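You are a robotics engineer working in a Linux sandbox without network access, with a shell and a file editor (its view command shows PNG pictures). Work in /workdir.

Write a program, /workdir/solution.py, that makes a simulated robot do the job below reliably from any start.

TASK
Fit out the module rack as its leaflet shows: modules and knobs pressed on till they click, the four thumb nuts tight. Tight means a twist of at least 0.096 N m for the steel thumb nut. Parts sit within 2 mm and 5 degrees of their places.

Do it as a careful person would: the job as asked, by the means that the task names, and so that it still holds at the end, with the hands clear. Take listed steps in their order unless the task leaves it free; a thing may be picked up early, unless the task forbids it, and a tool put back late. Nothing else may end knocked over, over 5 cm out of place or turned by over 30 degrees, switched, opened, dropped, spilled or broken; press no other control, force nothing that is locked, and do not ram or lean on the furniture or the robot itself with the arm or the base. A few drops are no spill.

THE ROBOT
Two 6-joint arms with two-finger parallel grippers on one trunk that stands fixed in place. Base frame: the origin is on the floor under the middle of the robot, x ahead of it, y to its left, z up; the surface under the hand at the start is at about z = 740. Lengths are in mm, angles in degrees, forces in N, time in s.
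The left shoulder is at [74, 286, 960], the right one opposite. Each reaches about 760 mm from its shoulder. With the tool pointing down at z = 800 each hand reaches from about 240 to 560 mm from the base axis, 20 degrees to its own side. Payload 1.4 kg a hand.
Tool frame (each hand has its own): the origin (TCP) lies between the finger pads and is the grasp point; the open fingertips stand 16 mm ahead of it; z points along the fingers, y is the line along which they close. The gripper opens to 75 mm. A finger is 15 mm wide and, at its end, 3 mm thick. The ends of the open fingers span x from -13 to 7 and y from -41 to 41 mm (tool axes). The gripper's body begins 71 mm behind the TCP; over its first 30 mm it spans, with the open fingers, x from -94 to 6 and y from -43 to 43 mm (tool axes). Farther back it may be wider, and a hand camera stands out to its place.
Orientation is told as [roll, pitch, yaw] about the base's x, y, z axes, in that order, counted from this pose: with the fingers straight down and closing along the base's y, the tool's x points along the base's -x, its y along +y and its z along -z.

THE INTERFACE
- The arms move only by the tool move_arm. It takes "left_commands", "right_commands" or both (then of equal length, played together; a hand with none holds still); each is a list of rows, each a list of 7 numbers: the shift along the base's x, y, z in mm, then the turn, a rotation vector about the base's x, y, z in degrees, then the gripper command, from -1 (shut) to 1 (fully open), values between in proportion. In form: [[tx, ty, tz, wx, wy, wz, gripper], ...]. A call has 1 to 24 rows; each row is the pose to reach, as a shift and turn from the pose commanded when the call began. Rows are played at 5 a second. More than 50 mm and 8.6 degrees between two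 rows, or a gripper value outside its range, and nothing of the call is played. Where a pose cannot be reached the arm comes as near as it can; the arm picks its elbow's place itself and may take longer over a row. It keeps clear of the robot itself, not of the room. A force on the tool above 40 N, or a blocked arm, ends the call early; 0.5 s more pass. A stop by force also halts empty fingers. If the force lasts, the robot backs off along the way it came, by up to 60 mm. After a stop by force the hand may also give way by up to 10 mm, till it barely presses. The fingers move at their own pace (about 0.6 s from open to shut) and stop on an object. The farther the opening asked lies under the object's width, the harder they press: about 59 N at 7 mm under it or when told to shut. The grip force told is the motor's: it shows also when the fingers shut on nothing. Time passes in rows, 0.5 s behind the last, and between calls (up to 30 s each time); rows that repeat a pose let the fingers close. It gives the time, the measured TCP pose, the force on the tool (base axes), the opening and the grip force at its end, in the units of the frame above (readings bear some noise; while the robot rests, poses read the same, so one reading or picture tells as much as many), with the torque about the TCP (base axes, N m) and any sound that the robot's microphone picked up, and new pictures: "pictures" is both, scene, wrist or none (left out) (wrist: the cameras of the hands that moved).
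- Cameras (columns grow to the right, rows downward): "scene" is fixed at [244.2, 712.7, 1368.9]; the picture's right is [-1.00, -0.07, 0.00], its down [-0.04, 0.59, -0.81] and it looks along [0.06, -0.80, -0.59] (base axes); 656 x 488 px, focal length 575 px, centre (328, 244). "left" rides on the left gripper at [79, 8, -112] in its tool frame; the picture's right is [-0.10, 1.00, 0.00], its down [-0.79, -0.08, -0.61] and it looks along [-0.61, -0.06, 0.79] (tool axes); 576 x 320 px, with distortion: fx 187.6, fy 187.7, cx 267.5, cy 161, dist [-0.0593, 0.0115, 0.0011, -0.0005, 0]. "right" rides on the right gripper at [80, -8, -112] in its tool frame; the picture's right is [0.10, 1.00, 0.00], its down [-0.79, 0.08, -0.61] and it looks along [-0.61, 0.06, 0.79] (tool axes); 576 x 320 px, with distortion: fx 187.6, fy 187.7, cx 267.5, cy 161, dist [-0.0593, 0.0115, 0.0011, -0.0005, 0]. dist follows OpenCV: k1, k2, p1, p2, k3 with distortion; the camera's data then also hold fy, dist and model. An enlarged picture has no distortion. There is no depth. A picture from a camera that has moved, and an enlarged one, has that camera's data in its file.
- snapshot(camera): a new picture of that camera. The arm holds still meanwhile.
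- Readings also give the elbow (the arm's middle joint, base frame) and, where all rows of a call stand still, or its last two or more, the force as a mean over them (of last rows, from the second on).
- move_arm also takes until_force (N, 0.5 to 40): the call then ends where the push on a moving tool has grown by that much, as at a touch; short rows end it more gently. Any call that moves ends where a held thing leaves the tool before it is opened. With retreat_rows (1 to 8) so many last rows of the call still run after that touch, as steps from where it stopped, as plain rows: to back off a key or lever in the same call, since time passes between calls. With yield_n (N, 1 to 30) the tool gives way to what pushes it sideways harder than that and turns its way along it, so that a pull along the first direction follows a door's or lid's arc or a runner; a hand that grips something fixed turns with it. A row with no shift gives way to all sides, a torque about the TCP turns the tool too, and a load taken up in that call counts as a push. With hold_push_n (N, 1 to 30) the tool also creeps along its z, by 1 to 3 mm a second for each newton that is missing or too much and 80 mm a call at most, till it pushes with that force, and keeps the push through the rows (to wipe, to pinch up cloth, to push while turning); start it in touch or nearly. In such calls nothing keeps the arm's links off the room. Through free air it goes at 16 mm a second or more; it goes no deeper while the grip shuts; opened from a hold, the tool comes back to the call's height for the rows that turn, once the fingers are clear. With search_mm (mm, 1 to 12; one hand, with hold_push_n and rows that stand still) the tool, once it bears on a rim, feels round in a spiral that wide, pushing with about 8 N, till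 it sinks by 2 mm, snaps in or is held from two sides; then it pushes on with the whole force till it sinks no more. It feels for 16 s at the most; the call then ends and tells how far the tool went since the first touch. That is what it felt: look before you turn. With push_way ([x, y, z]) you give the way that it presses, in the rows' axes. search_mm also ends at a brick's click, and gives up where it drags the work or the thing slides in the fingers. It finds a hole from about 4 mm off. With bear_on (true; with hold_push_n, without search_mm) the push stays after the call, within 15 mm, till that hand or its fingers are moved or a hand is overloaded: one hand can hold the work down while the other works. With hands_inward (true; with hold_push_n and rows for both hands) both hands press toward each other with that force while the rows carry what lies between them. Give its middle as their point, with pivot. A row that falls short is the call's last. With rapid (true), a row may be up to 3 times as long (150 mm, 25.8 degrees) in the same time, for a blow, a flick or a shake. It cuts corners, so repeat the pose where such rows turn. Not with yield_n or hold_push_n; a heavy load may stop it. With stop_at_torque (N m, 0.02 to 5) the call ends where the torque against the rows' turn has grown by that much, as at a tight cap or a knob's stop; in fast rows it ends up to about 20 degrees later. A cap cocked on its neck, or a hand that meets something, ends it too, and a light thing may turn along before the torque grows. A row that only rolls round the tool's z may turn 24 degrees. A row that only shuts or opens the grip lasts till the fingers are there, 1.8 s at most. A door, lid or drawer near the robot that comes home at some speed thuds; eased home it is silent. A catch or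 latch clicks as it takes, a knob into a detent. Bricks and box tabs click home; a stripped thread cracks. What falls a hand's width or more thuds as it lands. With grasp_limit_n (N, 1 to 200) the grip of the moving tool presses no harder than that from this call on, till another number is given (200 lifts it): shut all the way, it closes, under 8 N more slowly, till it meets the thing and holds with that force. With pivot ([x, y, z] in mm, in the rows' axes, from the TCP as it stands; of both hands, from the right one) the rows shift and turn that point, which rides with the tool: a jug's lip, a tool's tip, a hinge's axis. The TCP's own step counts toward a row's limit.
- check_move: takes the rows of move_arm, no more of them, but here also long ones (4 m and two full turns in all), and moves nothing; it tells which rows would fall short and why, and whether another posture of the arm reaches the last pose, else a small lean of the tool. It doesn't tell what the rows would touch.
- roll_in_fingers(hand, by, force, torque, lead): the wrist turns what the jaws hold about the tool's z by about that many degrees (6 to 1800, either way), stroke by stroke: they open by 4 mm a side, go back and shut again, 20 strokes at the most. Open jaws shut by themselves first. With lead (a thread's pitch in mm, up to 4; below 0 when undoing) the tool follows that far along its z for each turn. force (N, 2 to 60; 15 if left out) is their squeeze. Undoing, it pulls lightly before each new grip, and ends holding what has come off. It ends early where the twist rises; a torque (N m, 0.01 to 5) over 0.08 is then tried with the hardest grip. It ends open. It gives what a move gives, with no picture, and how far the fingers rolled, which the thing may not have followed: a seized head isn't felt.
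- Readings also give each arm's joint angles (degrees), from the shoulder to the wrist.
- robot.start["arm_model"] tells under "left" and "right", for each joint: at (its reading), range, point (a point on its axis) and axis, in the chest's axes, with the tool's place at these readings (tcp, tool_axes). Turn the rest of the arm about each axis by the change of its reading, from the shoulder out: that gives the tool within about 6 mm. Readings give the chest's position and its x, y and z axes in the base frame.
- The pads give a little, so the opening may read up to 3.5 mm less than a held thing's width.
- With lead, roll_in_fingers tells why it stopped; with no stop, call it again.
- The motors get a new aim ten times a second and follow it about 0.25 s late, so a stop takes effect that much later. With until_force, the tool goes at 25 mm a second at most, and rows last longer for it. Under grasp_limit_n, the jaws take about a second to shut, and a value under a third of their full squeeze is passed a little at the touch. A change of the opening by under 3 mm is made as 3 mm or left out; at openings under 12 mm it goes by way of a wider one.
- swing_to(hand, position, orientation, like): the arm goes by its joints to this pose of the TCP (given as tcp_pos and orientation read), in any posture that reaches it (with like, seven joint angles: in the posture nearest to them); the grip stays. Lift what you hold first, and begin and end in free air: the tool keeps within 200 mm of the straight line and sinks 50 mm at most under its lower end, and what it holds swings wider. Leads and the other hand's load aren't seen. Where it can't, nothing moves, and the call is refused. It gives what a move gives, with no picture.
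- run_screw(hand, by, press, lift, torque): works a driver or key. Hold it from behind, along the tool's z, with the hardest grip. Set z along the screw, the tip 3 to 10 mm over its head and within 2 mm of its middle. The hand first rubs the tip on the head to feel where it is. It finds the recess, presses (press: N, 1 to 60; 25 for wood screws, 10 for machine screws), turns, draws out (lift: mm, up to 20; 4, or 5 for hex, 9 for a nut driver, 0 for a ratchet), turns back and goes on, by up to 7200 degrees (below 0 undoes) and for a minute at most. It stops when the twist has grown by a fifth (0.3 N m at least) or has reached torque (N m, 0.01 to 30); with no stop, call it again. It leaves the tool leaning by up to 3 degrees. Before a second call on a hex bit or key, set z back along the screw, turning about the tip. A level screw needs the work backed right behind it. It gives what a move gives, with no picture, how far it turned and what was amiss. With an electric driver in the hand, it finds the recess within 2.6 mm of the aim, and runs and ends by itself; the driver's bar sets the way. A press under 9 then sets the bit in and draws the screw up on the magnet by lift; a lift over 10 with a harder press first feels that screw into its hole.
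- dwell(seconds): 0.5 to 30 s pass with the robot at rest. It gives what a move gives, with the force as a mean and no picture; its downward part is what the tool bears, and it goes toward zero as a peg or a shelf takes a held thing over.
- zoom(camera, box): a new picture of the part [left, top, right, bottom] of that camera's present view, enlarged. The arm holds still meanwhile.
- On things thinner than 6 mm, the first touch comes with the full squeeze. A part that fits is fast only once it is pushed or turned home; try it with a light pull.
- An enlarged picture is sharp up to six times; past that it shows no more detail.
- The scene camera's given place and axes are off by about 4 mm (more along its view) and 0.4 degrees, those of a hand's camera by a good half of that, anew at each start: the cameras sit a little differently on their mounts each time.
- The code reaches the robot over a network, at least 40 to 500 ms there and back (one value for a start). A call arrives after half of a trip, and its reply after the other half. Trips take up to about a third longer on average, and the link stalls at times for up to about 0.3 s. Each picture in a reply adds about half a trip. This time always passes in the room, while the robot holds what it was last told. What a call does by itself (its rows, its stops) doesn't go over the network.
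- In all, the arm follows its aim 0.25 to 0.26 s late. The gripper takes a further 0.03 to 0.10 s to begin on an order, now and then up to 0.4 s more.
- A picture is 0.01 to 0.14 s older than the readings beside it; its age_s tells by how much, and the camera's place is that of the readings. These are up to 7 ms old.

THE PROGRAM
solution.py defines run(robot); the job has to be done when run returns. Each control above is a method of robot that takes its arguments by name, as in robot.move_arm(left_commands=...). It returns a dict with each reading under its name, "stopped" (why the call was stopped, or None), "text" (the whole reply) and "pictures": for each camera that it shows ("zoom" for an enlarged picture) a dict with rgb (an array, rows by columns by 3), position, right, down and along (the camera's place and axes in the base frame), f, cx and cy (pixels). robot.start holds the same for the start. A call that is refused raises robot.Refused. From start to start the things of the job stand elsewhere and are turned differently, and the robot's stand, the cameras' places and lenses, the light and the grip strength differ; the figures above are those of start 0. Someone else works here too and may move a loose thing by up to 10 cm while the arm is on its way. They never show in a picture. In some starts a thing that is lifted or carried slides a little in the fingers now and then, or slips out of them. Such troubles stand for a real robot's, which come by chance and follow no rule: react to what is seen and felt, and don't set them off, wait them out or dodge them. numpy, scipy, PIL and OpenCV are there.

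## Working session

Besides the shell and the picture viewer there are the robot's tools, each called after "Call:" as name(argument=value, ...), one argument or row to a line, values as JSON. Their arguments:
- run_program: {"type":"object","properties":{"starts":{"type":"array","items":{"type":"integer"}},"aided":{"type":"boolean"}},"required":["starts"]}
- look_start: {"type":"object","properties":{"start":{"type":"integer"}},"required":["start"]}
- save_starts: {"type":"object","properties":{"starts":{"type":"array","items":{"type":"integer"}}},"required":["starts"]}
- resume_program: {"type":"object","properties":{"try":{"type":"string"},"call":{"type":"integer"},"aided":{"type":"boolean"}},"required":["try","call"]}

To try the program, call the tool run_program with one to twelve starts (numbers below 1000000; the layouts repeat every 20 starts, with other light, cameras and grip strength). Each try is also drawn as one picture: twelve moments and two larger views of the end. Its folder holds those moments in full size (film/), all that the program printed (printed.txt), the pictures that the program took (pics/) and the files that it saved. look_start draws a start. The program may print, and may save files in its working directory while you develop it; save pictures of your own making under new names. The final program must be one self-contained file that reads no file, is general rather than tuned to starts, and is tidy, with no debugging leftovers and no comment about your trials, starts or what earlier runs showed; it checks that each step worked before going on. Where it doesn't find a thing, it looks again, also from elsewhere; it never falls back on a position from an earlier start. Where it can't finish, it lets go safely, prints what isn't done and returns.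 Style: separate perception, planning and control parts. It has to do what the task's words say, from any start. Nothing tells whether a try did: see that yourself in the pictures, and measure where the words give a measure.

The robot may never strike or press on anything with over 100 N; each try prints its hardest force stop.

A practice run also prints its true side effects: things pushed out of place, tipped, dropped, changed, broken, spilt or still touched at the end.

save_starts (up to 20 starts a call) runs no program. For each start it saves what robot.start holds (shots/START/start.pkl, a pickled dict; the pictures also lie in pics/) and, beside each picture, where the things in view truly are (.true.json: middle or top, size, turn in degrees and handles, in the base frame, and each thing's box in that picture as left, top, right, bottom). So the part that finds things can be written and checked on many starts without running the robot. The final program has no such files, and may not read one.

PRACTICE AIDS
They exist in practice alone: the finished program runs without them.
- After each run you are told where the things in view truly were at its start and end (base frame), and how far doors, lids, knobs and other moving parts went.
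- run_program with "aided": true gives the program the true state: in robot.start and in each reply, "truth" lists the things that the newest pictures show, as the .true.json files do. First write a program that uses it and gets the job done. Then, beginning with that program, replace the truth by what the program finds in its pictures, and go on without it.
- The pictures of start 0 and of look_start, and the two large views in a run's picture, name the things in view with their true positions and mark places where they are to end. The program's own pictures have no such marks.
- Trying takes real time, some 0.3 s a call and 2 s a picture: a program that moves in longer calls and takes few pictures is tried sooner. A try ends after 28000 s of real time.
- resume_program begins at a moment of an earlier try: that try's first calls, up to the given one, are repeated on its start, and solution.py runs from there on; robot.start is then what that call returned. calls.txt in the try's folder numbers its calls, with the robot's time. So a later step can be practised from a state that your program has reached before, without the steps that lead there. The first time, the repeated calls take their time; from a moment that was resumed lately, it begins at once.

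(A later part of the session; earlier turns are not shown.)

Call:
run_program(
  starts=[480,482,489,492,493,496,497,498,499,494,487,495],
)

```text
start 480: the program ran to its end; ended at 2176 s after 932 calls; force stops 0; side effects: none; picture: runs/051_start480/film.png
truly, at the start (base frame, mm): red module middle [383.0, -290.0, 770.0], turned -109.0 degrees; large red knob middle [284.0, -206.0, 758.0], turned -75.0 degrees; small red knob middle [214.0, 119.0, 758.0], turned 132.0 degrees; steel thumb nut middle [256.0, 156.0, 756.0], turned -63.0 degrees; blue module middle [421.0, 140.0, 786.0], turned -90.0 degrees; large blue knob middle [297.0, 147.0, 758.0], turned 65.0 degrees; small blue knob middle [283.0, -324.0, 758.0], turned 140.0 degrees; steel thumb nut middle [253.0, 78.0, 756.0], turned -112.0 degrees; yellow module middle [421.0, -200.0, 786.0], turned -90.0 degrees; large yellow knob middle [288.0, -104.0, 758.0], turned 164.0 degrees; small yellow knob middle [291.0, -27.0, 758.0], turned -56.0 degrees; steel thumb nut middle [235.0, -85.0, 756.0], turned -152.0 degrees; green module middle [455.0, 242.0, 770.0], turned -28.0 degrees; large green knob middle [282.0, -271.0, 758.0], turned 132.0 degrees; small green knob middle [170.0, 267.0, 748.0], turned 85.0 degrees; steel thumb nut middle [226.0, -209.0, 756.0], turned 110.0 degrees
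truly, at the end (base frame, mm): red module middle [411.0, 33.0, 799.0], turned -90.0 degrees; small red knob middle [457.0, 33.0, 826.0], turned 178.0 degrees; blue module middle [411.0, -9.0, 799.0], turned -90.0 degrees; small blue knob middle [457.0, -9.0, 826.0], turned 79.0 degrees; yellow module middle [411.0, -51.0, 799.0], turned -90.0 degrees; large yellow knob middle [385.0, -51.0, 826.0], turned 25.0 degrees; small yellow knob middle [457.0, -51.0, 826.0], turned -109.0 degrees; green module middle [411.0, -93.0, 799.0], turned -90.0 degrees; large green knob middle [385.0, -93.0, 826.0], turned -135.0 degrees; small green knob middle [457.0, -93.0, 826.0], turned -89.0 degrees; steel thumb nut middle [351.0, -93.0, 822.0], turned 49.0 degrees; tape tray middle [254.0, 425.0, 765.0], turned -90.0 degrees; folded teal t-shirt middle [365.0, -529.0, 769.0], turned -89.0 degrees; cassette middle [406.0, 415.0, 775.0], turned -180.0 degrees; cassette middle [406.0, 355.0, 775.0], turned 177.0 degrees; cassette middle [406.0, 475.0, 775.0], turned -177.0 degrees
[932] The rack is fitted out.

start 482: the program ran to its end; ended at 2061 s after 933 calls; force stops 0; side effects: none; picture: runs/051_start482/film.png
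truly, at the start (base frame, mm): red module middle [471.0, -125.0, 786.0], turned -90.0 degrees; large red knob middle [310.0, 217.0, 758.0], turned 82.0 degrees; small red knob middle [557.0, 147.0, 758.0], turned 48.0 degrees; steel thumb nut middle [303.0, -19.0, 756.0], turned -49.0 degrees; blue module middle [471.0, 290.0, 786.0], turned -90.0 degrees; large blue knob middle [357.0, 244.0, 758.0], turned -152.0 degrees; small blue knob middle [536.0, -176.0, 758.0], turned -9.0 degrees; steel thumb nut middle [346.0, 288.0, 756.0], turned 71.0 degrees; yellow module middle [461.0, -35.0, 770.0], turned 87.0 degrees; large yellow knob middle [293.0, 265.0, 758.0], turned -148.0 degrees; small yellow knob middle [256.0, -31.0, 758.0], turned 145.0 degrees; steel thumb nut middle [577.0, 18.0, 749.0], turned -90.0 degrees; green module middle [432.0, 410.0, 770.0], turned -64.0 degrees; large green knob middle [358.0, -133.0, 758.0], turned -127.0 degrees; small green knob middle [555.0, 351.0, 758.0], turned -46.0 degrees; steel thumb nut middle [316.0, 123.0, 756.0], turned 97.0 degrees
truly, at the end (base frame, mm): red module middle [461.0, 183.0, 799.0], turned -90.0 degrees; large red knob middle [435.0, 183.0, 826.0], turned -146.0 degrees; small red knob middle [507.0, 183.0, 826.0], turned 33.0 degrees; steel thumb nut middle [401.0, 99.0, 822.0], turned 90.0 degrees; blue module middle [461.0, 141.0, 799.0], turned -90.0 degrees; large blue knob middle [435.0, 141.0, 826.0], turned -134.0 degrees; small blue knob middle [507.0, 141.0, 826.0], turned 26.0 degrees; steel thumb nut middle [401.0, 183.0, 822.0], turned 113.0 degrees; yellow module middle [461.0, 99.0, 799.0], turned -90.0 degrees; large yellow knob middle [435.0, 99.0, 826.0], turned -40.0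 degrees; small yellow knob middle [507.0, 99.0, 826.0], turned -135.0 degrees; steel thumb nut middle [401.0, 57.0, 822.0], turned 7.0 degrees; green module middle [461.0, 57.0, 799.0], turned -90.0 degrees; large green knob middle [435.0, 57.0, 826.0], turned -39.0 degrees; small green knob middle [507.0, 57.0, 826.0], turned -49.0 degrees; steel thumb nut middle [401.0, 141.0, 822.0], turned 48.0 degrees
[933] The rack is fitted out.

start 489: the program ran to its end; ended at 1993 s after 874 calls; force stops 0; side effects: none; picture: runs/051_start489/film.png
truly, at the start (base frame, mm): red module middle [521.0, -225.0, 786.0], turned -90.0 degrees; large red knob middle [382.0, -78.0, 758.0], turned -25.0 degrees; small red knob middle [373.0, 94.0, 758.0], turned -135.0 degrees; steel thumb nut middle [329.0, 172.0, 756.0], turned 126.0 degrees; blue module middle [521.0, 190.0, 786.0], turned -90.0 degrees; large blue knob middle [336.0, 220.0, 758.0], turned 90.0 degrees; small blue knob middle [414.0, -259.0, 758.0], turned 17.0 degrees; steel thumb nut middle [314.0, 17.0, 756.0], turned -87.0 degrees; yellow module middle [521.0, -150.0, 786.0], turned -90.0 degrees; large yellow knob middle [332.0, -144.0, 758.0], turned 168.0 degrees; small yellow knob middle [375.0, 29.0, 758.0], turned -37.0 degrees; steel thumb nut middle [405.0, -163.0, 756.0], turned -41.0 degrees; green module middle [545.0, 291.0, 770.0], turned -178.0 degrees; large green knob middle [615.0, -197.0, 758.0], turned -173.0 degrees; small green knob middle [284.0, 349.0, 748.0], turned -93.0 degrees; steel thumb nut middle [419.0, -128.0, 756.0], turned -91.0 degrees
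truly, at the end (base frame, mm): red module middle [511.0, 83.0, 799.0], turned -90.0 degrees; large red knob middle [485.0, 83.0, 826.0], turned 4.0 degrees; small red knob middle [557.0, 83.0, 826.0], turned -96.0 degrees; steel thumb nut middle [451.0, 83.0, 822.0], turned -35.0 degrees; blue module middle [511.0, 41.0, 799.0], turned -90.0 degrees; large blue knob middle [485.0, 41.0, 826.0], turned -153.0 degrees; small blue knob middle [557.0, 41.0, 826.0], turned -42.0 degrees; steel thumb nut middle [451.0, 41.0, 822.0], turned 57.0 degrees; yellow module middle [511.0, -1.0, 799.0], turned -90.0 degrees; large yellow knob middle [485.0, -1.0, 826.0], turned -130.0 degrees; small yellow knob middle [557.0, -1.0, 826.0], turned 45.0 degrees; steel thumb nut middle [451.0, -43.0, 822.0], turned 95.0 degrees; green module middle [511.0, -43.0, 799.0], turned -90.0 degrees; large green knob middle [485.0, -43.0, 826.0], turned 172.0 degrees; small green knob middle [557.0, -43.0, 826.0], turned 133.0 degrees; steel thumb nut middle [451.0, -1.0, 822.0], turned -13.0 degrees
[874] The rack is fitted out.

start 492: the program ran to its end; ended at 2325 s after 1000 calls; force stops 0; side effects: none; picture: runs/051_start492/film.png
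truly, at the start (base frame, mm): red module middle [601.0, -302.0, 770.0], turned 74.0 degrees; large red knob middle [310.0, -28.0, 758.0], turned -177.0 degrees; small red knob middle [403.0, 15.0, 758.0], turned 175.0 degrees; steel thumb nut middle [351.0, -10.0, 756.0], turned 160.0 degrees; blue module middle [521.0, 140.0, 786.0], turned -90.0 degrees; large blue knob middle [350.0, 105.0, 758.0], turned 137.0 degrees; small blue knob middle [452.0, -296.0, 758.0], turned 149.0 degrees; steel thumb nut middle [614.0, 47.0, 756.0], turned -123.0 degrees; yellow module middle [538.0, -167.0, 770.0], turned -83.0 degrees; large yellow knob middle [615.0, -51.0, 758.0], turned 16.0 degrees; small yellow knob middle [314.0, 59.0, 758.0], turned -62.0 degrees; steel thumb nut middle [380.0, -226.0, 756.0], turned -97.0 degrees; green module middle [525.0, 250.0, 770.0], turned 151.0 degrees; large green knob middle [399.0, -268.0, 758.0], turned 125.0 degrees; small green knob middle [374.0, 184.0, 758.0], turned -103.0 degrees; steel thumb nut middle [427.0, 108.0, 756.0], turned 6.0 degrees
truly, at the end (base frame, mm): red module middle [476.0, 30.0, 799.0], turned -91.0 degrees; large red knob middle [450.0, 30.0, 826.0], turned -151.0 degrees; small red knob middle [522.0, 29.0, 826.0], turned 14.0 degrees; steel thumb nut middle [415.0, -54.0, 822.0], turned 116.0 degrees; blue module middle [475.0, -12.0, 799.0], turned -90.0 degrees; large blue knob middle [449.0, -12.0, 826.0], turned 70.0 degrees; small blue knob middle [521.0, -13.0, 826.0], turned 87.0 degrees; steel thumb nut middle [415.0, -12.0, 822.0], turned -132.0 degrees; yellow module middle [475.0, -54.0, 799.0], turned -90.0 degrees; large yellow knob middle [449.0, -54.0, 826.0], turned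 -46.0 degrees; small yellow knob middle [521.0, -55.0, 826.0], turned -74.0 degrees; steel thumb nut middle [414.0, -96.0, 822.0], turned -49.0 degrees; green module middle [474.0, -96.0, 799.0], turned -91.0 degrees; large green knob middle [448.0, -96.0, 826.0], turned -177.0 degrees; small green knob middle [520.0, -97.0, 826.0], turned 180.0 degrees; steel thumb nut middle [416.0, 30.0, 822.0], turned -121.0 degrees
[1000] The rack is fitted out.

start 493: the program ran to its end; ended at 2775 s after 1170 calls; force stops 0; side effects: none; picture: runs/051_start493/film.png
truly, at the start (base frame, mm): red module middle [521.0, -225.0, 786.0], turned -90.0 degrees; large red knob middle [406.0, 195.0, 758.0], turned -139.0 degrees; small red knob middle [408.0, 6.0, 758.0], turned -84.0 degrees; steel thumb nut middle [358.0, -1.0, 756.0], turned -5.0 degrees; blue module middle [521.0, 190.0, 786.0], turned -90.0 degrees; large blue knob middle [372.0, -107.0, 758.0], turned -127.0 degrees; small blue knob middle [265.0, -48.0, 748.0], turned -95.0 degrees; steel thumb nut middle [353.0, 131.0, 756.0], turned -26.0 degrees; yellow module middle [543.0, -127.0, 770.0], turned 92.0 degrees; large yellow knob middle [406.0, -154.0, 758.0], turned -108.0 degrees; small yellow knob middle [402.0, 85.0, 758.0], turned -63.0 degrees; steel thumb nut middle [627.0, -15.0, 749.0], turned 89.0 degrees; green module middle [619.0, 301.0, 770.0], turned -11.0 degrees; large green knob middle [408.0, -208.0, 758.0], turned -124.0 degrees; small green knob middle [397.0, 361.0, 748.0], turned 180.0 degrees; steel thumb nut middle [358.0, 183.0, 756.0], turned 59.0 degrees
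truly, at the end (base frame, mm): red module middle [474.0, 88.0, 799.0], turned -88.0 degrees; large red knob middle [448.0, 87.0, 826.0], turned -135.0 degrees; small red knob middle [520.0, 90.0, 826.0], turned 46.0 degrees; steel thumb nut middle [416.0, 3.0, 822.0], turned -18.0 degrees; blue module middle [475.0, 46.0, 799.0], turned -88.0 degrees; large blue knob middle [449.0, 45.0, 826.0], turned -35.0 degrees; small blue knob middle [521.0, 48.0, 826.0], turned 6.0 degrees; steel thumb nut middle [415.0, 45.0, 822.0], turned 71.0 degrees; yellow module middle [476.0, 4.0, 799.0], turned -88.0 degrees; large yellow knob middle [450.0, 3.0, 826.0], turned 165.0 degrees; small yellow knob middle [522.0, 6.0, 826.0], turned 115.0 degrees; steel thumb nut middle [417.0, -39.0, 822.0], turned 168.0 degrees; green module middle [477.0, -38.0, 799.0], turned -88.0 degrees; large green knob middle [451.0, -39.0, 826.0], turned -44.0 degrees; small green knob middle [523.0, -36.0, 826.0], turned 77.0 degrees; steel thumb nut middle [414.0, 87.0, 822.0], turned 154.0 degrees
[673] Setback: the right arm stopped: row 4 (row 4: the arm would meet the robot's body; short by 5.0 mm and 0.0 degrees).
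[992] Setback: the blue small knob has shifted in the fingers.
[1072] Setback: the green small knob is not as it was last seen.
[1170] The rack is fitted out.

start 496: the program ran to its end; ended at 2328 s after 986 calls; force stops 0; side effects: none; picture: runs/051_start496/film.png
truly, at the start (base frame, mm): red module middle [471.0, -317.0, 770.0], turned -91.0 degrees; large red knob middle [269.0, -53.0, 758.0], turned 124.0 degrees; small red knob middle [350.0, -37.0, 758.0], turned -123.0 degrees; steel thumb nut middle [263.0, 12.0, 756.0], turned -116.0 degrees; blue module middle [506.0, 141.0, 770.0], turned -93.0 degrees; large blue knob middle [286.0, 170.0, 758.0], turned 90.0 degrees; small blue knob middle [251.0, -230.0, 758.0], turned 60.0 degrees; steel thumb nut middle [280.0, -163.0, 756.0], turned 77.0 degrees; yellow module middle [471.0, -200.0, 786.0], turned -90.0 degrees; large yellow knob middle [338.0, 135.0, 758.0], turned 16.0 degrees; small yellow knob middle [305.0, -13.0, 758.0], turned -158.0 degrees; steel thumb nut middle [272.0, -113.0, 756.0], turned -152.0 degrees; green module middle [456.0, 219.0, 770.0], turned 101.0 degrees; large green knob middle [392.0, -253.0, 758.0], turned 28.0 degrees; small green knob middle [246.0, 85.0, 758.0], turned -39.0 degrees; steel thumb nut middle [564.0, -33.0, 756.0], turned -4.0 degrees
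truly, at the end (base frame, mm): red module middle [426.0, 37.0, 799.0], turned -90.0 degrees; large red knob middle [400.0, 36.0, 826.0], turned 92.0 degrees; small red knob middle [472.0, 37.0, 826.0], turned 10.0 degrees; steel thumb nut middle [366.0, 36.0, 822.0], turned -82.0 degrees; blue module middle [427.0, -5.0, 799.0], turned -90.0 degrees; large blue knob middle [401.0, -6.0, 826.0], turned 147.0 degrees; small blue knob middle [473.0, -5.0, 826.0], turned 19.0 degrees; steel thumb nut middle [367.0, -90.0, 822.0], turned -174.0 degrees; yellow module middle [427.0, -47.0, 799.0], turned -89.0 degrees; large yellow knob middle [401.0, -48.0, 826.0], turned -29.0 degrees; small yellow knob middle [473.0, -47.0, 826.0], turned 157.0 degrees; steel thumb nut middle [367.0, -48.0, 822.0], turned -60.0 degrees; green module middle [427.0, -89.0, 799.0], turned -90.0 degrees; large green knob middle [401.0, -89.0, 826.0], turned 42.0 degrees; small green knob middle [473.0, -89.0, 826.0], turned 149.0 degrees; steel thumb nut middle [367.0, -6.0, 822.0], turned 67.0 degrees
[190] Setback: something keeps the fingers from the blue module.
[986] The rack is fitted out.

start 497: the program ran to its end; ended at 2196 s after 1052 calls; force stops 0; side effects: none; picture: runs/051_start497/film.png
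truly, at the start (base frame, mm): red module middle [361.0, -241.0, 770.0], turned 169.0 degrees; large red knob middle [287.0, -128.0, 758.0], turned -78.0 degrees; small red knob middle [396.0, 90.0, 758.0], turned 175.0 degrees; steel thumb nut middle [330.0, 123.0, 756.0], turned 9.0 degrees; blue module middle [471.0, 140.0, 786.0], turned -90.0 degrees; large blue knob middle [257.0, -55.0, 758.0], turned -152.0 degrees; small blue knob middle [444.0, -319.0, 758.0], turned -3.0 degrees; steel thumb nut middle [349.0, -60.0, 756.0], turned -85.0 degrees; yellow module middle [471.0, -200.0, 786.0], turned -90.0 degrees; large yellow knob middle [260.0, 132.0, 758.0], turned -90.0 degrees; steel thumb nut middle [312.0, -29.0, 756.0], turned 28.0 degrees; green module middle [471.0, 215.0, 786.0], turned -90.0 degrees; large green knob middle [424.0, -249.0, 758.0], turned -170.0 degrees; small green knob middle [515.0, 277.0, 758.0], turned 8.0 degrees; grey project board middle [401.0, -30.0, 745.0], turned -90.0 degrees; module rack middle [461.0, -30.0, 787.0], turned -90.0 degrees
truly, at the end (base frame, mm): red module middle [427.0, 38.0, 799.0], turned -89.0 degrees; large red knob middle [401.0, 38.0, 826.0], turned 3.0 degrees; small red knob middle [473.0, 39.0, 826.0], turned -46.0 degrees; steel thumb nut middle [367.0, 37.0, 822.0], turned 53.0 degrees; blue module middle [427.0, -4.0, 799.0], turned -89.0 degrees; large blue knob middle [401.0, -5.0, 826.0], turned 150.0 degrees; small blue knob middle [473.0, -3.0, 826.0], turned 42.0 degrees; steel thumb nut middle [368.0, -47.0, 822.0], turned -92.0 degrees; yellow module middle [428.0, -46.0, 799.0], turned -89.0 degrees; large yellow knob middle [402.0, -46.0, 826.0], turned -146.0 degrees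; small yellow knob middle [474.0, -45.0, 826.0], turned 80.0 degrees; steel thumb nut middle [367.0, -5.0, 822.0], turned 178.0 degrees; green module middle [429.0, -88.0, 799.0], turned -89.0 degrees; large green knob middle [403.0, -88.0, 826.0], turned 170.0 degrees; small green knob middle [475.0, -87.0, 826.0], turned -113.0 degrees; steel thumb nut middle [369.0, -89.0, 822.0], turned -101.0 degrees
[1052] The rack is fitted out.

start 498: the program ran to its end; ended at 2472 s after 1078 calls; force stops 0; side effects: none; picture: runs/051_start498/film.png
truly, at the start (base frame, mm): red module middle [613.0, -158.0, 769.0], turned 3.0 degrees; large red knob middle [355.0, 134.0, 758.0], turned 91.0 degrees; small red knob middle [380.0, -57.0, 758.0], turned -174.0 degrees; steel thumb nut middle [338.0, 190.0, 756.0], turned -69.0 degrees; blue module middle [498.0, 217.0, 770.0], turned -91.0 degrees; large blue knob middle [359.0, 76.0, 758.0], turned -112.0 degrees; small blue knob middle [315.0, -188.0, 758.0], turned 95.0 degrees; steel thumb nut middle [614.0, 132.0, 756.0], turned 105.0 degrees; yellow module middle [503.0, -91.0, 770.0], turned -68.0 degrees; large yellow knob middle [385.0, -98.0, 758.0], turned -1.0 degrees; small yellow knob middle [394.0, 186.0, 758.0], turned -164.0 degrees; steel thumb nut middle [350.0, 20.0, 756.0], turned -160.0 degrees; green module middle [537.0, 338.0, 770.0], turned -81.0 degrees; large green knob middle [371.0, -221.0, 758.0], turned -94.0 degrees; small green knob middle [307.0, 280.0, 758.0], turned 62.0 degrees; steel thumb nut middle [371.0, 248.0, 756.0], turned 106.0 degrees
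truly, at the end (base frame, mm): red module middle [476.0, 139.0, 799.0], turned -90.0 degrees; large red knob middle [450.0, 139.0, 826.0], turned -154.0 degrees; small red knob middle [522.0, 139.0, 826.0], turned -91.0 degrees; steel thumb nut middle [416.0, 97.0, 822.0], turned -101.0 degrees; blue module middle [476.0, 97.0, 799.0], turned -90.0 degrees; large blue knob middle [450.0, 97.0, 826.0], turned -128.0 degrees; small blue knob middle [522.0, 97.0, 826.0], turned 119.0 degrees; steel thumb nut middle [416.0, 55.0, 822.0], turned 177.0 degrees; yellow module middle [476.0, 55.0, 799.0], turned -90.0 degrees; large yellow knob middle [450.0, 55.0, 826.0], turned 47.0 degrees; small yellow knob middle [522.0, 55.0, 826.0], turned -153.0 degrees; steel thumb nut middle [416.0, 13.0, 822.0], turned 38.0 degrees; green module middle [476.0, 13.0, 799.0], turned -90.0 degrees; large green knob middle [450.0, 13.0, 826.0], turned 166.0 degrees; small green knob middle [522.0, 13.0, 826.0], turned 122.0 degrees; steel thumb nut middle [416.0, 139.0, 822.0], turned 141.0 degrees
[304] Setback: the right arm stopped: stopped in row 8 (right hand): the held thing left the tool; the commanded pose is now the measured one.
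[1078] The rack is fitted out.

start 499: the program ran to its end; ended at 2016 s after 897 calls; force stops 0; side effects: none; picture: runs/051_start499/film.png
truly, at the start (base frame, mm): red module middle [535.0, -365.0, 770.0], turned -87.0 degrees; large red knob middle [348.0, -256.0, 758.0], turned -26.0 degrees; small red knob middle [356.0, -13.0, 758.0], turned -9.0 degrees; steel thumb nut middle [468.0, 43.0, 756.0], turned -3.0 degrees; blue module middle [471.0, 90.0, 786.0], turned -90.0 degrees; large blue knob middle [303.0, 81.0, 758.0], turned -53.0 degrees; small blue knob middle [376.0, -297.0, 758.0], turned 130.0 degrees; steel thumb nut middle [557.0, -14.0, 756.0], turned 3.0 degrees; yellow module middle [471.0, -250.0, 786.0], turned -90.0 degrees; large yellow knob middle [315.0, 31.0, 758.0], turned 73.0 degrees; small yellow knob middle [309.0, -195.0, 758.0], turned 64.0 degrees; steel thumb nut middle [329.0, -151.0, 756.0], turned 36.0 degrees; green module middle [471.0, 165.0, 786.0], turned -90.0 degrees; large green knob middle [320.0, -362.0, 758.0], turned -13.0 degrees; small green knob middle [519.0, 209.0, 758.0], turned 169.0 degrees; steel thumb nut middle [357.0, 115.0, 756.0], turned 18.0 degrees
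truly, at the end (base frame, mm): red module middle [423.0, -19.0, 799.0], turned -90.0 degrees; large red knob middle [397.0, -19.0, 826.0], turned -46.0 degrees; small red knob middle [469.0, -19.0, 826.0], turned 25.0 degrees; steel thumb nut middle [363.0, -103.0, 822.0], turned 86.0 degrees; blue module middle [423.0, -61.0, 799.0], turned -90.0 degrees; large blue knob middle [397.0, -61.0, 826.0], turned -5.0 degrees; small blue knob middle [469.0, -61.0, 826.0], turned -105.0 degrees; steel thumb nut middle [363.0, -145.0, 822.0], turned 13.0 degrees; yellow module middle [423.0, -103.0, 799.0], turned -90.0 degrees; large yellow knob middle [397.0, -103.0, 826.0], turned -75.0 degrees; small yellow knob middle [469.0, -103.0, 826.0], turned 42.0 degrees; steel thumb nut middle [363.0, -19.0, 822.0], turned 121.0 degrees; green module middle [423.0, -145.0, 799.0], turned -90.0 degrees; large green knob middle [397.0, -145.0, 826.0], turned 56.0 degrees; small green knob middle [469.0, -145.0, 826.0], turned 140.0 degrees; steel thumb nut middle [363.0, -61.0, 822.0], turned 47.0 degrees
[176] Setback: the left arm stopped: stopped in row 7 (left hand): the held thing left the tool; the commanded pose is now the measured one.
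[576] Setback: the left arm does not reach that pose.
[897] The rack is fitted out.

start 494: the program ran to its end; ended at 2265 s after 1057 calls; force stops 0; side effects: none; picture: runs/051_start494/film.png
truly, at the start (base frame, mm): red module middle [521.0, -175.0, 786.0], turned -90.0 degrees; large red knob middle [339.0, 65.0, 758.0], turned -13.0 degrees; small red knob middle [351.0, 249.0, 758.0], turned 39.0 degrees; blue module middle [549.0, 234.0, 770.0], turned 78.0 degrees; large blue knob middle [400.0, 148.0, 758.0], turned -121.0 degrees; small blue knob middle [401.0, -137.0, 758.0], turned -64.0 degrees; steel thumb nut middle [394.0, 87.0, 756.0], turned -124.0 degrees; yellow module middle [521.0, -100.0, 786.0], turned -90.0 degrees; large yellow knob middle [328.0, 19.0, 758.0], turned 33.0 degrees; small yellow knob middle [314.0, -37.0, 758.0], turned -48.0 degrees; steel thumb nut middle [643.0, -72.0, 746.0], turned 41.0 degrees; green module middle [503.0, 364.0, 770.0], turned -72.0 degrees; large green knob middle [322.0, -139.0, 758.0], turned -61.0 degrees; small green knob middle [293.0, 255.0, 758.0], turned 88.0 degrees; steel thumb nut middle [425.0, -72.0, 756.0], turned 34.0 degrees; grey project board middle [451.0, 70.0, 745.0], turned -90.0 degrees
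truly, at the end (base frame, mm): red module middle [474.0, 137.0, 799.0], turned -89.0 degrees; large red knob middle [448.0, 136.0, 826.0], turned 110.0 degrees; small red knob middle [520.0, 138.0, 826.0], turned -60.0 degrees; steel thumb nut middle [414.0, 135.0, 822.0], turned -110.0 degrees; blue module middle [475.0, 95.0, 799.0], turned -89.0 degrees; large blue knob middle [449.0, 94.0, 826.0], turned 161.0 degrees; small blue knob middle [521.0, 95.0, 826.0], turned -35.0 degrees; steel thumb nut middle [417.0, 9.0, 822.0], turned -43.0 degrees; yellow module middle [476.0, 53.0, 799.0], turned -89.0 degrees; large yellow knob middle [450.0, 52.0, 826.0], turned 168.0 degrees; small yellow knob middle [522.0, 53.0, 826.0], turned -38.0 degrees; steel thumb nut middle [416.0, 51.0, 822.0], turned -30.0 degrees; green module middle [477.0, 11.0, 799.0], turned -89.0 degrees; large green knob middle [451.0, 10.0, 826.0], turned -7.0 degrees; small green knob middle [523.0, 12.0, 826.0], turned 155.0 degrees; steel thumb nut middle [415.0, 93.0, 822.0], turned 10.0 degrees
[115] Setback: the thumb nut is not as it was last seen.
[510] Setback: the right arm does not reach that pose.
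[1057] The rack is fitted out.

start 487: the program ran to its end; ended at 2576 s after 1123 calls; force stops 0; side effects: none; picture: runs/051_start487/film.png
truly, at the start (base frame, mm): red module middle [492.0, -219.0, 770.0], turned 90.0 degrees; large red knob middle [403.0, -107.0, 758.0], turned 1.0 degrees; small red knob middle [364.0, 102.0, 758.0], turned -2.0 degrees; steel thumb nut middle [335.0, 60.0, 756.0], turned 115.0 degrees; blue module middle [554.0, 177.0, 770.0], turned -106.0 degrees; large blue knob middle [638.0, 50.0, 751.0], turned 95.0 degrees; small blue knob middle [276.0, -84.0, 748.0], turned -156.0 degrees; steel thumb nut middle [403.0, 107.0, 756.0], turned -169.0 degrees; yellow module middle [521.0, -150.0, 786.0], turned -90.0 degrees; large yellow knob middle [361.0, -67.0, 758.0], turned 88.0 degrees; small yellow knob middle [308.0, -129.0, 758.0], turned 58.0 degrees; steel thumb nut middle [370.0, 18.0, 756.0], turned -178.0 degrees; green module middle [438.0, 280.0, 770.0], turned -91.0 degrees; large green knob middle [275.0, -46.0, 753.0], turned -93.0 degrees; small green knob middle [427.0, 333.0, 758.0], turned -141.0 degrees; steel thumb nut middle [409.0, -43.0, 756.0], turned -154.0 degrees
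truly, at the end (base frame, mm): red module middle [474.0, 88.0, 799.0], turned -89.0 degrees; large red knob middle [448.0, 88.0, 826.0], turned -32.0 degrees; small red knob middle [520.0, 89.0, 826.0], turned -29.0 degrees; steel thumb nut middle [414.0, 87.0, 822.0], turned -5.0 degrees; blue module middle [475.0, 46.0, 799.0], turned -89.0 degrees; large blue knob middle [449.0, 46.0, 826.0], turned 134.0 degrees; small blue knob middle [521.0, 47.0, 826.0], turned -14.0 degrees; steel thumb nut middle [416.0, 3.0, 822.0], turned -107.0 degrees; yellow module middle [476.0, 4.0, 799.0], turned -89.0 degrees; large yellow knob middle [450.0, 4.0, 826.0], turned 80.0 degrees; small yellow knob middle [522.0, 5.0, 826.0], turned 73.0 degrees; steel thumb nut middle [415.0, 45.0, 822.0], turned -76.0 degrees; green module middle [477.0, -38.0, 799.0], turned -89.0 degrees; large green knob middle [451.0, -38.0, 826.0], turned 20.0 degrees; small green knob middle [523.0, -37.0, 826.0], turned -120.0 degrees; steel thumb nut middle [417.0, -39.0, 822.0], turned -34.0 degrees
[212] Setback: the left arm stopped: stopped in row 9 (left hand): the held thing left the tool; the commanded pose is now the measured one.
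[231] Setback: the left arm stopped: stopped in row 9 (left hand): the held thing left the tool; the commanded pose is now the measured one.
[813] Setback: the left arm stopped: stopped in row 4 (left hand): the held thing left the tool; the commanded pose is now the measured one.
[1123] The rack is fitted out.

start 495: the program ran to its end; ended at 2402 s after 1111 calls; force stops 0; side effects: none; picture: runs/051_start495/film.png
truly, at the start (base frame, mm): red module middle [522.0, -229.0, 770.0], turned -84.0 degrees; large red knob middle [560.0, -66.0, 758.0], turned 124.0 degrees; small red knob middle [458.0, 202.0, 758.0], turned -141.0 degrees; steel thumb nut middle [344.0, 63.0, 756.0], turned 17.0 degrees; blue module middle [435.0, 164.0, 770.0], turned -87.0 degrees; large blue knob middle [282.0, 186.0, 758.0], turned 86.0 degrees; small blue knob middle [372.0, -203.0, 758.0], turned 18.0 degrees; steel thumb nut middle [592.0, -7.0, 746.0], turned -136.0 degrees; yellow module middle [471.0, -150.0, 786.0], turned -90.0 degrees; large yellow knob middle [327.0, 19.0, 758.0], turned -75.0 degrees; small yellow knob middle [277.0, -81.0, 758.0], turned 24.0 degrees; steel thumb nut middle [390.0, 215.0, 756.0], turned 139.0 degrees; green module middle [478.0, 304.0, 770.0], turned -75.0 degrees; large green knob middle [257.0, -253.0, 758.0], turned -33.0 degrees; small green knob middle [216.0, 199.0, 748.0], turned -88.0 degrees; steel thumb nut middle [277.0, -12.0, 756.0], turned -50.0 degrees
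truly, at the end (base frame, mm): red module middle [425.0, 88.0, 799.0], turned -88.0 degrees; large red knob middle [399.0, 87.0, 826.0], turned 139.0 degrees; small red knob middle [471.0, 89.0, 826.0], turned 119.0 degrees; steel thumb nut middle [368.0, 2.0, 822.0], turned -167.0 degrees; blue module middle [427.0, 46.0, 799.0], turned -88.0 degrees; large blue knob middle [401.0, 45.0, 826.0], turned 122.0 degrees; small blue knob middle [473.0, 47.0, 826.0], turned 0.0 degrees; steel thumb nut middle [369.0, -40.0, 822.0], turned -5.0 degrees; yellow module middle [428.0, 4.0, 799.0], turned -88.0 degrees; large yellow knob middle [402.0, 3.0, 826.0], turned -76.0 degrees; small yellow knob middle [474.0, 5.0, 826.0], turned -74.0 degrees; steel thumb nut middle [365.0, 86.0, 822.0], turned -57.0 degrees; green module middle [429.0, -38.0, 799.0], turned -88.0 degrees; large green knob middle [403.0, -39.0, 826.0], turned 45.0 degrees; small green knob middle [475.0, -37.0, 826.0], turned -90.0 degrees; steel thumb nut middle [367.0, 44.0, 822.0], turned 82.0 degrees
[1111] The rack is fitted out.
```

View /workdir/runs/051_start480/film.png

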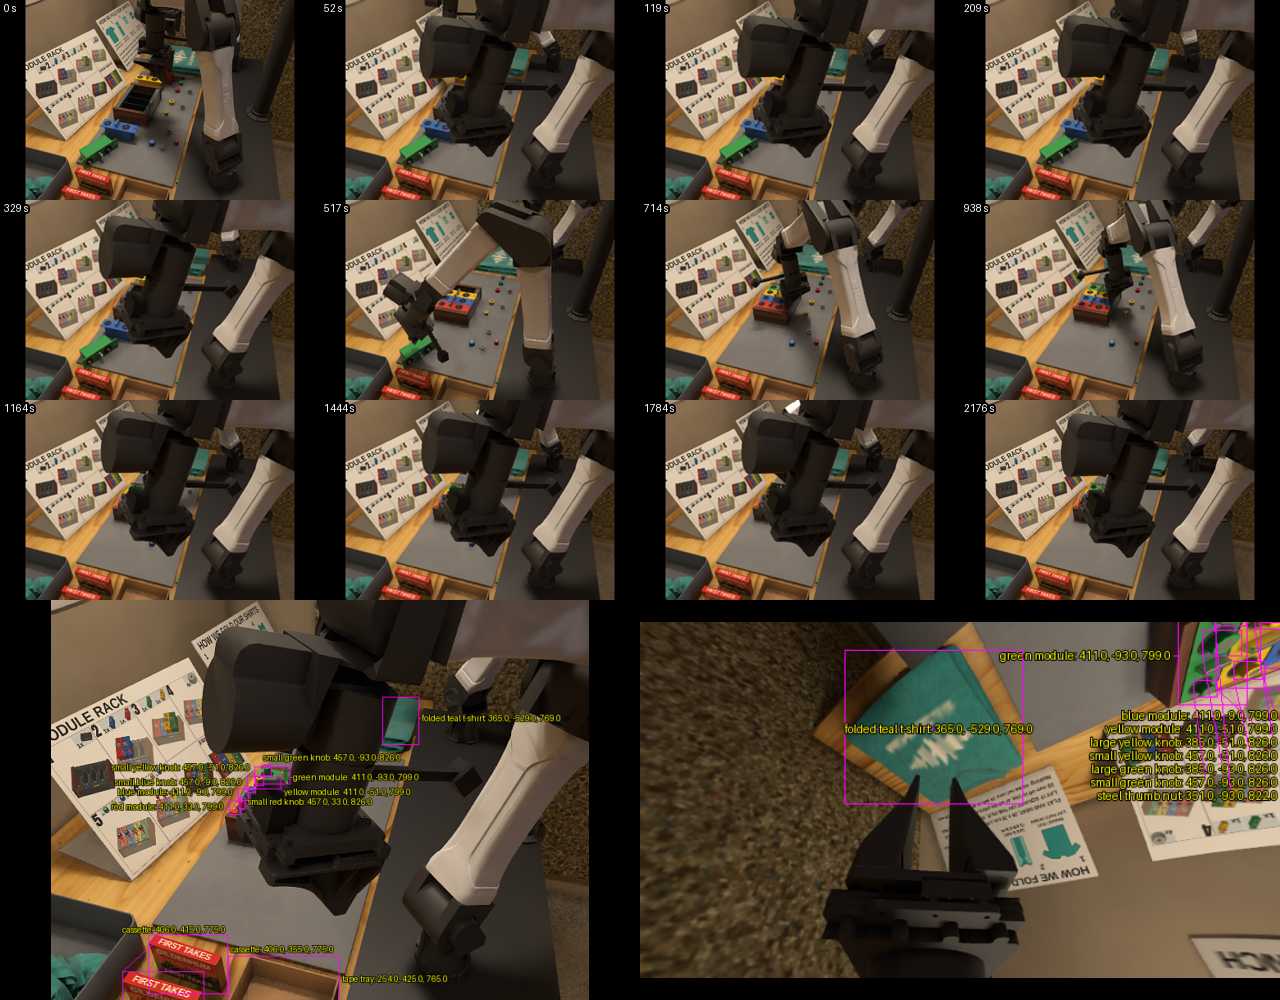

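```bash
cd /workdir && cat src/p0_geom.py src/p7_arm.py
```

```text
"""Fits out the module rack as its leaflet shows.

Sections: geometry and kinematics, shapes of the things, perception, planning, control, and the job.
Lengths are in mm and angles in radians, unless a name or a comment says degrees. A pose is a 4 x 4 matrix.
"""
import contextlib
import copy
import functools
import itertools
import re
from collections import namedtuple

import cv2
import numpy as np
from scipy.spatial.transform import Rotation

# ======================================================================================================
# Geometry and kinematics
# ======================================================================================================

DEG = np.pi / 180
EX, EY, EZ = np.eye(3)
HANDS = ("left", "right")
SIDE = {"left": 1.0, "right": -1.0}


def rot(vector):
    return cv2.Rodrigues(np.asarray(vector, float))[0]


def rotvec(matrix):
    return Rotation.from_matrix(matrix).as_rotvec()


def unit(v):
    return v / (np.linalg.norm(v, axis=-1, keepdims=True) + 1e-12)


def pose(p=(0, 0, 0), R=np.eye(3)):
    T = np.eye(4)
    T[:3, :3], T[:3, 3] = R, p
    return T


def inverse(T):
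    return pose(-T[:3, :3].T @ T[:3, 3], T[:3, :3].T)


def carry(T, points):
    return np.asarray(points, float) @ T[:3, :3].T + T[:3, 3]


def carry_all(poses, points):
    return points @ poses[:, :3, :3].transpose(0, 2, 1) + poses[:, None, :3, 3]


def poses_of(points, axes):
    poses = np.tile(np.eye(4), (len(axes), 1, 1))
    poses[:, :3, :3], poses[:, :3, 3] = axes, points
    return poses


def shifted(T, shift):
    """A pose, or a stack of them, moved without turning."""
    T = T.copy()
    T[..., :3, 3] += shift
    return T


def level_shifts(span, step):
    steps = np.arange(-np.ceil(span / step), np.ceil(span / step) + 1) * step
    return np.array([(x, y, 0.0) for x in steps for y in steps])


def nudged(T, twist):
    """The pose shifted by twist[:3] and turned about its own origin by twist[3:], both in the outer axes."""
    return pose(T[:3, 3] + twist[:3], rot(twist[3:]) @ T[:3, :3])


def twist_to(A, B):
    return np.r_[B[:3, 3] - A[:3, 3], rotvec(B[:3, :3] @ A[:3, :3].T)]


def skew(v):
    return np.array([[0, -v[2], v[1]], [v[2], 0, -v[0]], [-v[1], v[0], 0]])


def lever(offset):
    """Turns a twist about one point into the same twist about a point that lies offset from it."""
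    M = np.eye(6)
    M[:3, 3:] = -skew(offset)
    return M


def angle_between(a, b):
    return np.arccos(np.clip(unit(a) @ unit(b), -1, 1))


def turn_onto(a, b):
    """The shortest turn that takes direction a to direction b."""
    axis = np.cross(a, b)
    if np.linalg.norm(axis) < 1e-9:
        axis = np.cross(a, EX if abs(unit(a)[0]) < 0.9 else EY)
    return rot(unit(axis) * angle_between(a, b))


def wrapped(angle):
    return (angle + np.pi) % (2 * np.pi) - np.pi


def rots(axis, angles):
    """Turns about one coordinate axis (0, 1 or 2), for an array of angles."""
    angles = np.asarray(angles, float)
    i, j = (axis + 1) % 3, (axis + 2) % 3
    R = np.zeros(angles.shape + (3, 3))
    R[..., axis, axis] = 1
    R[..., i, i] = R[..., j, j] = np.cos(angles)
    R[..., j, i] = np.sin(angles)
    R[..., i, j] = -R[..., j, i]
    return R


TOOL_DOWN = np.diag([-1.0, 1.0, -1.0])
TOOL_ON_WRIST = np.array([[0, 0, 1.0], [0, 1, 0], [-1, 0, 0]])
TCP_FROM_WRIST = np.array([44.0, 0.0, 166.3])
SHOULDER_OUT, SHOULDER_Z, UPPER_ARM, FOREARM, FOREARM_RISE, WRIST = 20.0, 960.0, 264.0, 245.0, 60.0, 74.0
# The joint ranges, less a reserve; the elbow is kept short of full stretch.
JOINT_LOW = np.array([-140, -84, -66, -86, -84, -115]) * DEG
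JOINT_HIGH = np.array([140, 114, 82, 86.5, 84, 115]) * DEG
EASY_LOW = np.array([-140, -84, -58, -86, -84, -115]) * DEG     # the readings of a nearly straight arm are unreliable


def tool_axes(yaw, tilt):
    """Tool axes with a level closing line. A positive tilt lowers the camera's side of the hand."""
    return rots(2, yaw) @ rots(1, -np.asarray(tilt, float)) @ TOOL_DOWN


def arm_base(hand):
    return np.array([60.0, 300.0 * SIDE[hand], 0.0])


def joint_frames(hand, q):
    """A point on each joint's axis, the axes, and the tool's pose."""
    turn = rots(2, q[0])
    upper, fore, wrist = (turn @ rots(1, a) for a in np.cumsum(q[1:4]))
    hand_axes = wrist @ rots(2, q[4])
    R = hand_axes @ rots(0, q[5]) @ TOOL_ON_WRIST
    foot = arm_base(hand) + SHOULDER_Z * EZ
    shoulder = foot + SHOULDER_OUT * turn[:, 0]
    elbow = shoulder + UPPER_ARM * upper[:, 2]
    fore_end = elbow + fore @ [FOREARM, 0, FOREARM_RISE]
    centre = fore_end + WRIST * wrist[:, 0]
    points = np.array([foot, shoulder, elbow, fore_end, centre, centre])
    axes = np.array([EZ, turn[:, 1], turn[:, 1], turn[:, 1], wrist[:, 2], hand_axes[:, 0]])
    return points, axes, pose(centre + R @ TCP_FROM_WRIST, R)


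def forward(hand, q):
    return joint_frames(hand, q)[2]


def jacobian(hand, q):
    points, axes, T = joint_frames(hand, q)
    return np.hstack([np.cross(axes, T[:3, 3] - points), axes]).T


def joints_for(hand, T):
    """Joint angles for one tool pose or a stack of them; NaN where the arm is too short."""
    R = T[..., :3, :3]
    centre = T[..., :3, 3] - R @ TCP_FROM_WRIST - arm_base(hand)
    q0 = np.arctan2(centre[..., 1], centre[..., 0])
    M = rots(2, -q0) @ R @ TOOL_ON_WRIST.T
    pitch = np.arctan2(-M[..., 2, 0], M[..., 0, 0])
    pitch = np.where(pitch < -np.pi / 2, pitch + 2 * np.pi, pitch)
    out = np.hypot(centre[..., 0], centre[..., 1]) - WRIST * np.cos(pitch) - SHOULDER_OUT
    up = centre[..., 2] + WRIST * np.sin(pitch) - SHOULDER_Z
    lower = np.hypot(FOREARM, FOREARM_RISE)
    cosine = (out ** 2 + up ** 2 - UPPER_ARM ** 2 - lower ** 2) / (2 * UPPER_ARM * lower)
    bend = np.arccos(np.where(np.abs(cosine) <= 1, cosine, np.nan))
    q1 = np.arctan2(out, up) - np.arctan2(lower * np.sin(bend), UPPER_ARM + lower * np.cos(bend))
    q2 = bend + np.arctan2(FOREARM_RISE, FOREARM) - np.pi / 2
    return np.stack([q0, q1, q2, pitch - q1 - q2, np.arcsin(np.clip(M[..., 1, 0], -1, 1)),
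                     np.arctan2(-M[..., 1, 2], M[..., 1, 1])], -1)


def joint_room(q, low=JOINT_LOW):
    """How far the nearest joint is from its end; negative out of reach."""
    return np.nan_to_num(np.minimum(q - low, JOINT_HIGH - q).min(-1), nan=-1.0)



# ======================================================================================================
# Control: arms and cameras
# ======================================================================================================

class Setback(Exception):
    """A step did not work out; it may be tried anew."""


def tool_reading(reply, hand):
    turn = Rotation.from_euler("xyz", reply[f"{hand}_orientation"], degrees=True).as_matrix()
    return pose(reply[f"{hand}_tcp_pos"], turn @ TOOL_DOWN)


class Arm:
    """Moves one hand to true poses, making up for the arm's errors and for the friction in its joints."""

    FRICTION = np.array([0.3, 0.7, 0.55, 0.45, 0.45, 0.4]) * DEG     # how far a joint trails its command
    STIFFNESS = np.array([80, 80, 80, 10, 10, 10]) * 1e3             # N mm for each radian that it is held back
    WIDEST, FULL_GRIP = 75.0, 200.0

    def __init__(self, robot, world, hand):
        self.robot, self.world, self.hand, self.errors = robot, world, hand, world.errors[hand]
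        self.white, self.wide_views = np.ones(3), []
        self.grip = 1.0
        self.pressing = None                # the part that a click makes fast, and a pop loose
        self.read(robot.start)
        self.aim = self.q.copy()            # the joint angles last commanded
        self.aim_known = True
        self.slack = np.zeros(6)            # the middle of the range of commands over which each joint sticks

    @property
    def q(self):
        return self.world.joints[self.hand]

    @property
    def pose(self):
        return self.world.pose(self.hand)

    def call(self, name, **arguments):
        try:
            return getattr(self.robot, name)(**arguments)
        except self.robot.Refused as refusal:
            raise Setback(f"{name} was refused: {refusal}") from refusal

    def read(self, reply):
        self.reply, self.opening = reply, reply[f"{self.hand}_opening"]
        sounds = re.findall("snap|click|pop", str(reply.get("heard")))
        if self.pressing and sounds:
            self.pressing.fitted = sounds[-1] != "pop"
        self.note(tool_reading(reply, self.hand))

    def note(self, reading):
        q = joints_for(self.hand, reading)
        if np.isnan(q).any():
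            told = np.array(self.reply[f"{self.hand}_joint angles"]) - [0, 0, 0, 90, 0, 90, 0]
            q = told[[0, 1, 3, 4, 5, 6]] * [-SIDE[self.hand], 1, 1, 1, SIDE[self.hand], -SIDE[self.hand]] * DEG
        self.world.arm_moved(self.hand, q)

    def send(self, aims, **options):
        """Plays joint commands as rows."""
        pace = 3.0 if options.get("rapid") else 1.35
        aims = [q for a, b in zip([self.aim, *aims], aims) for q in joint_steps(self.hand, [a, b], pace) or [b]]
        for first in range(0, len(aims), 24):
            origin, batch = forward(self.hand, self.aim), aims[first:first + 24]
            twists = [twist_to(origin, forward(self.hand, q)) for q in batch]
            rows = [[float(v) for v in (*twist[:3], *twist[3:] / DEG, self.grip)] for twist in twists]
            self.read(self.call("move_arm", **{f"{self.hand}_commands": rows}, **options))
            trouble = self.reply["stopped"] or next((self.reply[key] for key in self.reply if "reach" in key), None)
            if trouble:
                self.aim, self.aim_known = self.q + self.slack, False
                raise Setback(f"the {self.hand} arm stopped: {trouble}")
            self.aim = batch[-1]

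    def regain_aim(self):
        """After a stop the commanded pose is unknown; a swing to where the hand is makes it known again."""
        q = np.clip(self.q, JOINT_LOW, JOINT_HIGH)
        T = forward(self.hand, q)
        turn = Rotation.from_matrix(T[:3, :3] @ TOOL_DOWN.T).as_euler("xyz", degrees=True)
        with contextlib.suppress(Setback):
            self.read(self.call("swing_to", hand=self.hand, position=T[:3, 3].tolist(), orientation=turn.tolist(),
                                like=self.reply[f"{self.hand}_joint angles"]))
            self.aim, self.aim_known, self.slack = q, True, np.zeros(6)

    def leads(self, path):
        """The commands that make the joints follow a path of readings in spite of their friction."""
        lead, aims = np.clip(self.aim - self.q - self.slack, -self.FRICTION, self.FRICTION), []
        for before, q in zip([self.q, *path], path):
            lead = np.clip(lead + 4 * (q - before), -self.FRICTION, self.FRICTION)
            aims.append(q + self.slack + lead)
        return aims

    def follow(self, path, wait=0, free=True, **options):
        """Goes along a path of readings, after some rows of rest.

        In free air it then waits for the arm to stop swaying, and learns how the joints trail.
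        """
        if len(path) == 0:
            return
        before, aims = self.q, self.leads(path)
        self.send([self.aim] * wait + aims + aims[-1:] * (4 if free else 1), **options)
        if free:
            moved = (np.abs(self.q - before) > 0.08 * DEG) & (np.abs(aims[-1] - path[-1] - self.slack) > 0.99 * self.FRICTION)
            slack, trail = self.slack + 0.5 * moved * (path[-1] - self.q), self.aim - self.q
            self.slack = np.clip(np.clip(slack, trail - 1.4 * self.FRICTION, trail + 1.4 * self.FRICTION), -4 * DEG, 4 * DEG)

    def joints_at(self, T):
        q = self.errors.joints(T, self.world.sense[self.hand])
        if joint_room(q) < -2 * DEG:
            raise Setback(f"the {self.hand} arm does not reach that pose")
        return q

    def line(self, start, T, pace):
        """Readings along the straight line between two true poses, pace mm a row."""
        twist = twist_to(start, T)
        count = int(np.ceil(max(np.linalg.norm(twist[:3]) / pace, np.linalg.norm(twist[3:]) / (3 * DEG), 1)))
        return [self.joints_at(nudged(start, twist * k / count)) for k in range(1, count + 1)]

    def go(self, T, pace=10.0, free=True):
        self.follow(self.line(self.pose, T, pace), free=free)

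    def settle(self, T, within, tries):
        """Goes to a pose again as long as it is missed by more than so many mm."""
        for _ in range(tries):
            if np.linalg.norm((self.pose - T)[:3, 3]) > within:
                self.go(T)

    def dip(self, T, rise, depth):
        """Lifts the hand to rise above a pose and lets it down gently, at most to depth below it."""
        top = raised(T, rise)
        up = self.line(self.pose, top, 8.0)
        self.follow(up + up[-1:] + self.line(top, shifted(T, -depth * EZ), 3.5), free=False)

    def ease(self):
        """Takes the load off a hand that bears on something."""
        self.follow([self.q], free=False)

    def press(self, T, point, *forces):
        """Pushes down at a point with about so many N in turn, while something keeps the tool near a pose."""
        q = self.joints_at(T)
        reach = lever(point - T[:3, 3]) @ jacobian(self.hand, q)
        give = reach[2] * (1 / self.STIFFNESS + self.errors.values[ArmErrors.FLEX] / 1000)
        goals = [q + self.slack - force * give for force in forces]
        self.send([aim for a, b in zip([self.aim, *goals], goals) for aim in (*np.linspace(a, b, 4)[1:], b, b)])

    def drag(self, way, length):
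        """Goes so far along a way against a steady load, adding step by step to the command what the joints fall short."""
        start = self.pose
        for _ in range(24):
            gone = (self.pose - start)[:3, 3] @ way
            if gone > length - 2:
                break
            goal = self.aim + self.joints_at(shifted(start, min(gone + 6, length) * way)) - self.q
            self.send([(self.aim + goal) / 2, goal])

    def points(self):
        """Points on the hand and on what it holds."""
        held, width = self.world.held(self.hand), max(self.opening, (self.grip + 1) / 2 * self.WIDEST)
        return np.vstack([hand_points(self.world.mount(self.hand), width), *([carry(held.local, held.shape.skin)] if held else [])])

    def above(self, T):
        """The pose over another from which the hand can travel, or the highest that it reaches."""
        lift = terrain_of(self.world).lift_needed(T[None], self.points())[0]
        for height in np.linspace(max(lift, 0), 0, 12):
            if joint_room(self.errors.joints(raised(T, height)), EASY_LOW if height > 1.5 * HOVER else JOINT_LOW) > 0:
                break
        return raised(T, height)

    def rise(self):
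        top = self.above(self.pose)
        if top[2, 3] > self.pose[2, 3] + 8:
            start = raised(self.pose, min(20, top[2, 3] - self.pose[2, 3]))
            self.follow(self.line(self.pose, start, 7.0) + self.line(start, top, 20.0))
        if not self.aim_known:
            self.regain_aim()

    def travel(self, T):
        """Goes to a true pose over everything in the way."""
        self.travel_by_joints(self.joints_at(T))

    def travel_by_joints(self, goal):
        self.rise()
        self.follow(plan_way(self.errors, terrain_of(self.world), self.q, goal, self.points()))

    def park(self):
        goal = PARKED * [SIDE[self.hand], 1, 1, 1, 1, 1]
        if np.abs(goal - self.q).max() > 5 * DEG:
            self.travel_by_joints(goal)

    def open_to(self, width):
        """Sets the opening that the fingers take from the next row on."""
        self.grip = float(np.clip(2 * width / self.WIDEST - 1, -1, 1))

    def work_fingers(self, width, rows=4, force=FULL_GRIP):
        """Fingers that scrape on something may stop the arm; it then gives way, and they go on."""
        self.open_to(width)
        for _ in range(3):
            with contextlib.suppress(Setback):
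                return self.send([self.aim] * rows, grasp_limit_n=force)

    def snapshot(self):
        data = self.call("snapshot", camera=self.hand)["pictures"][self.hand]
        self.wide_views = [*self.wide_views[-5:], data]
        self.white = white_of(self.wide_views)
        return self.take_in(data)

    def zoom(self, towards, times):
        """An enlarged picture round a direction, given as tangents of angles from the camera's axis."""
        lens = self.robot.start["pictures"][self.hand]
        size = np.array(lens["rgb"].shape[1::-1])
        half = size / (2 * times)
        middle = np.clip([lens["cx"], lens["cy"]] + lens["f"] * towards * (1 - 0.05 * min(towards @ towards, 2)),
                         half, size - half)
        box = [int(v) for v in (*middle - half, *middle + half)]
        return self.take_in(self.call("zoom", camera=self.hand, box=box)["pictures"]["zoom"])

    def take_in(self, data):
        self.note(camera_pose(data) @ inverse(self.world.mounts[self.hand]))
        picture = Picture(data, self.white)
        picture.T, picture.hand = self.world.camera(self.hand), (hand_shape(self.opening), self.pose)
        return picture
```

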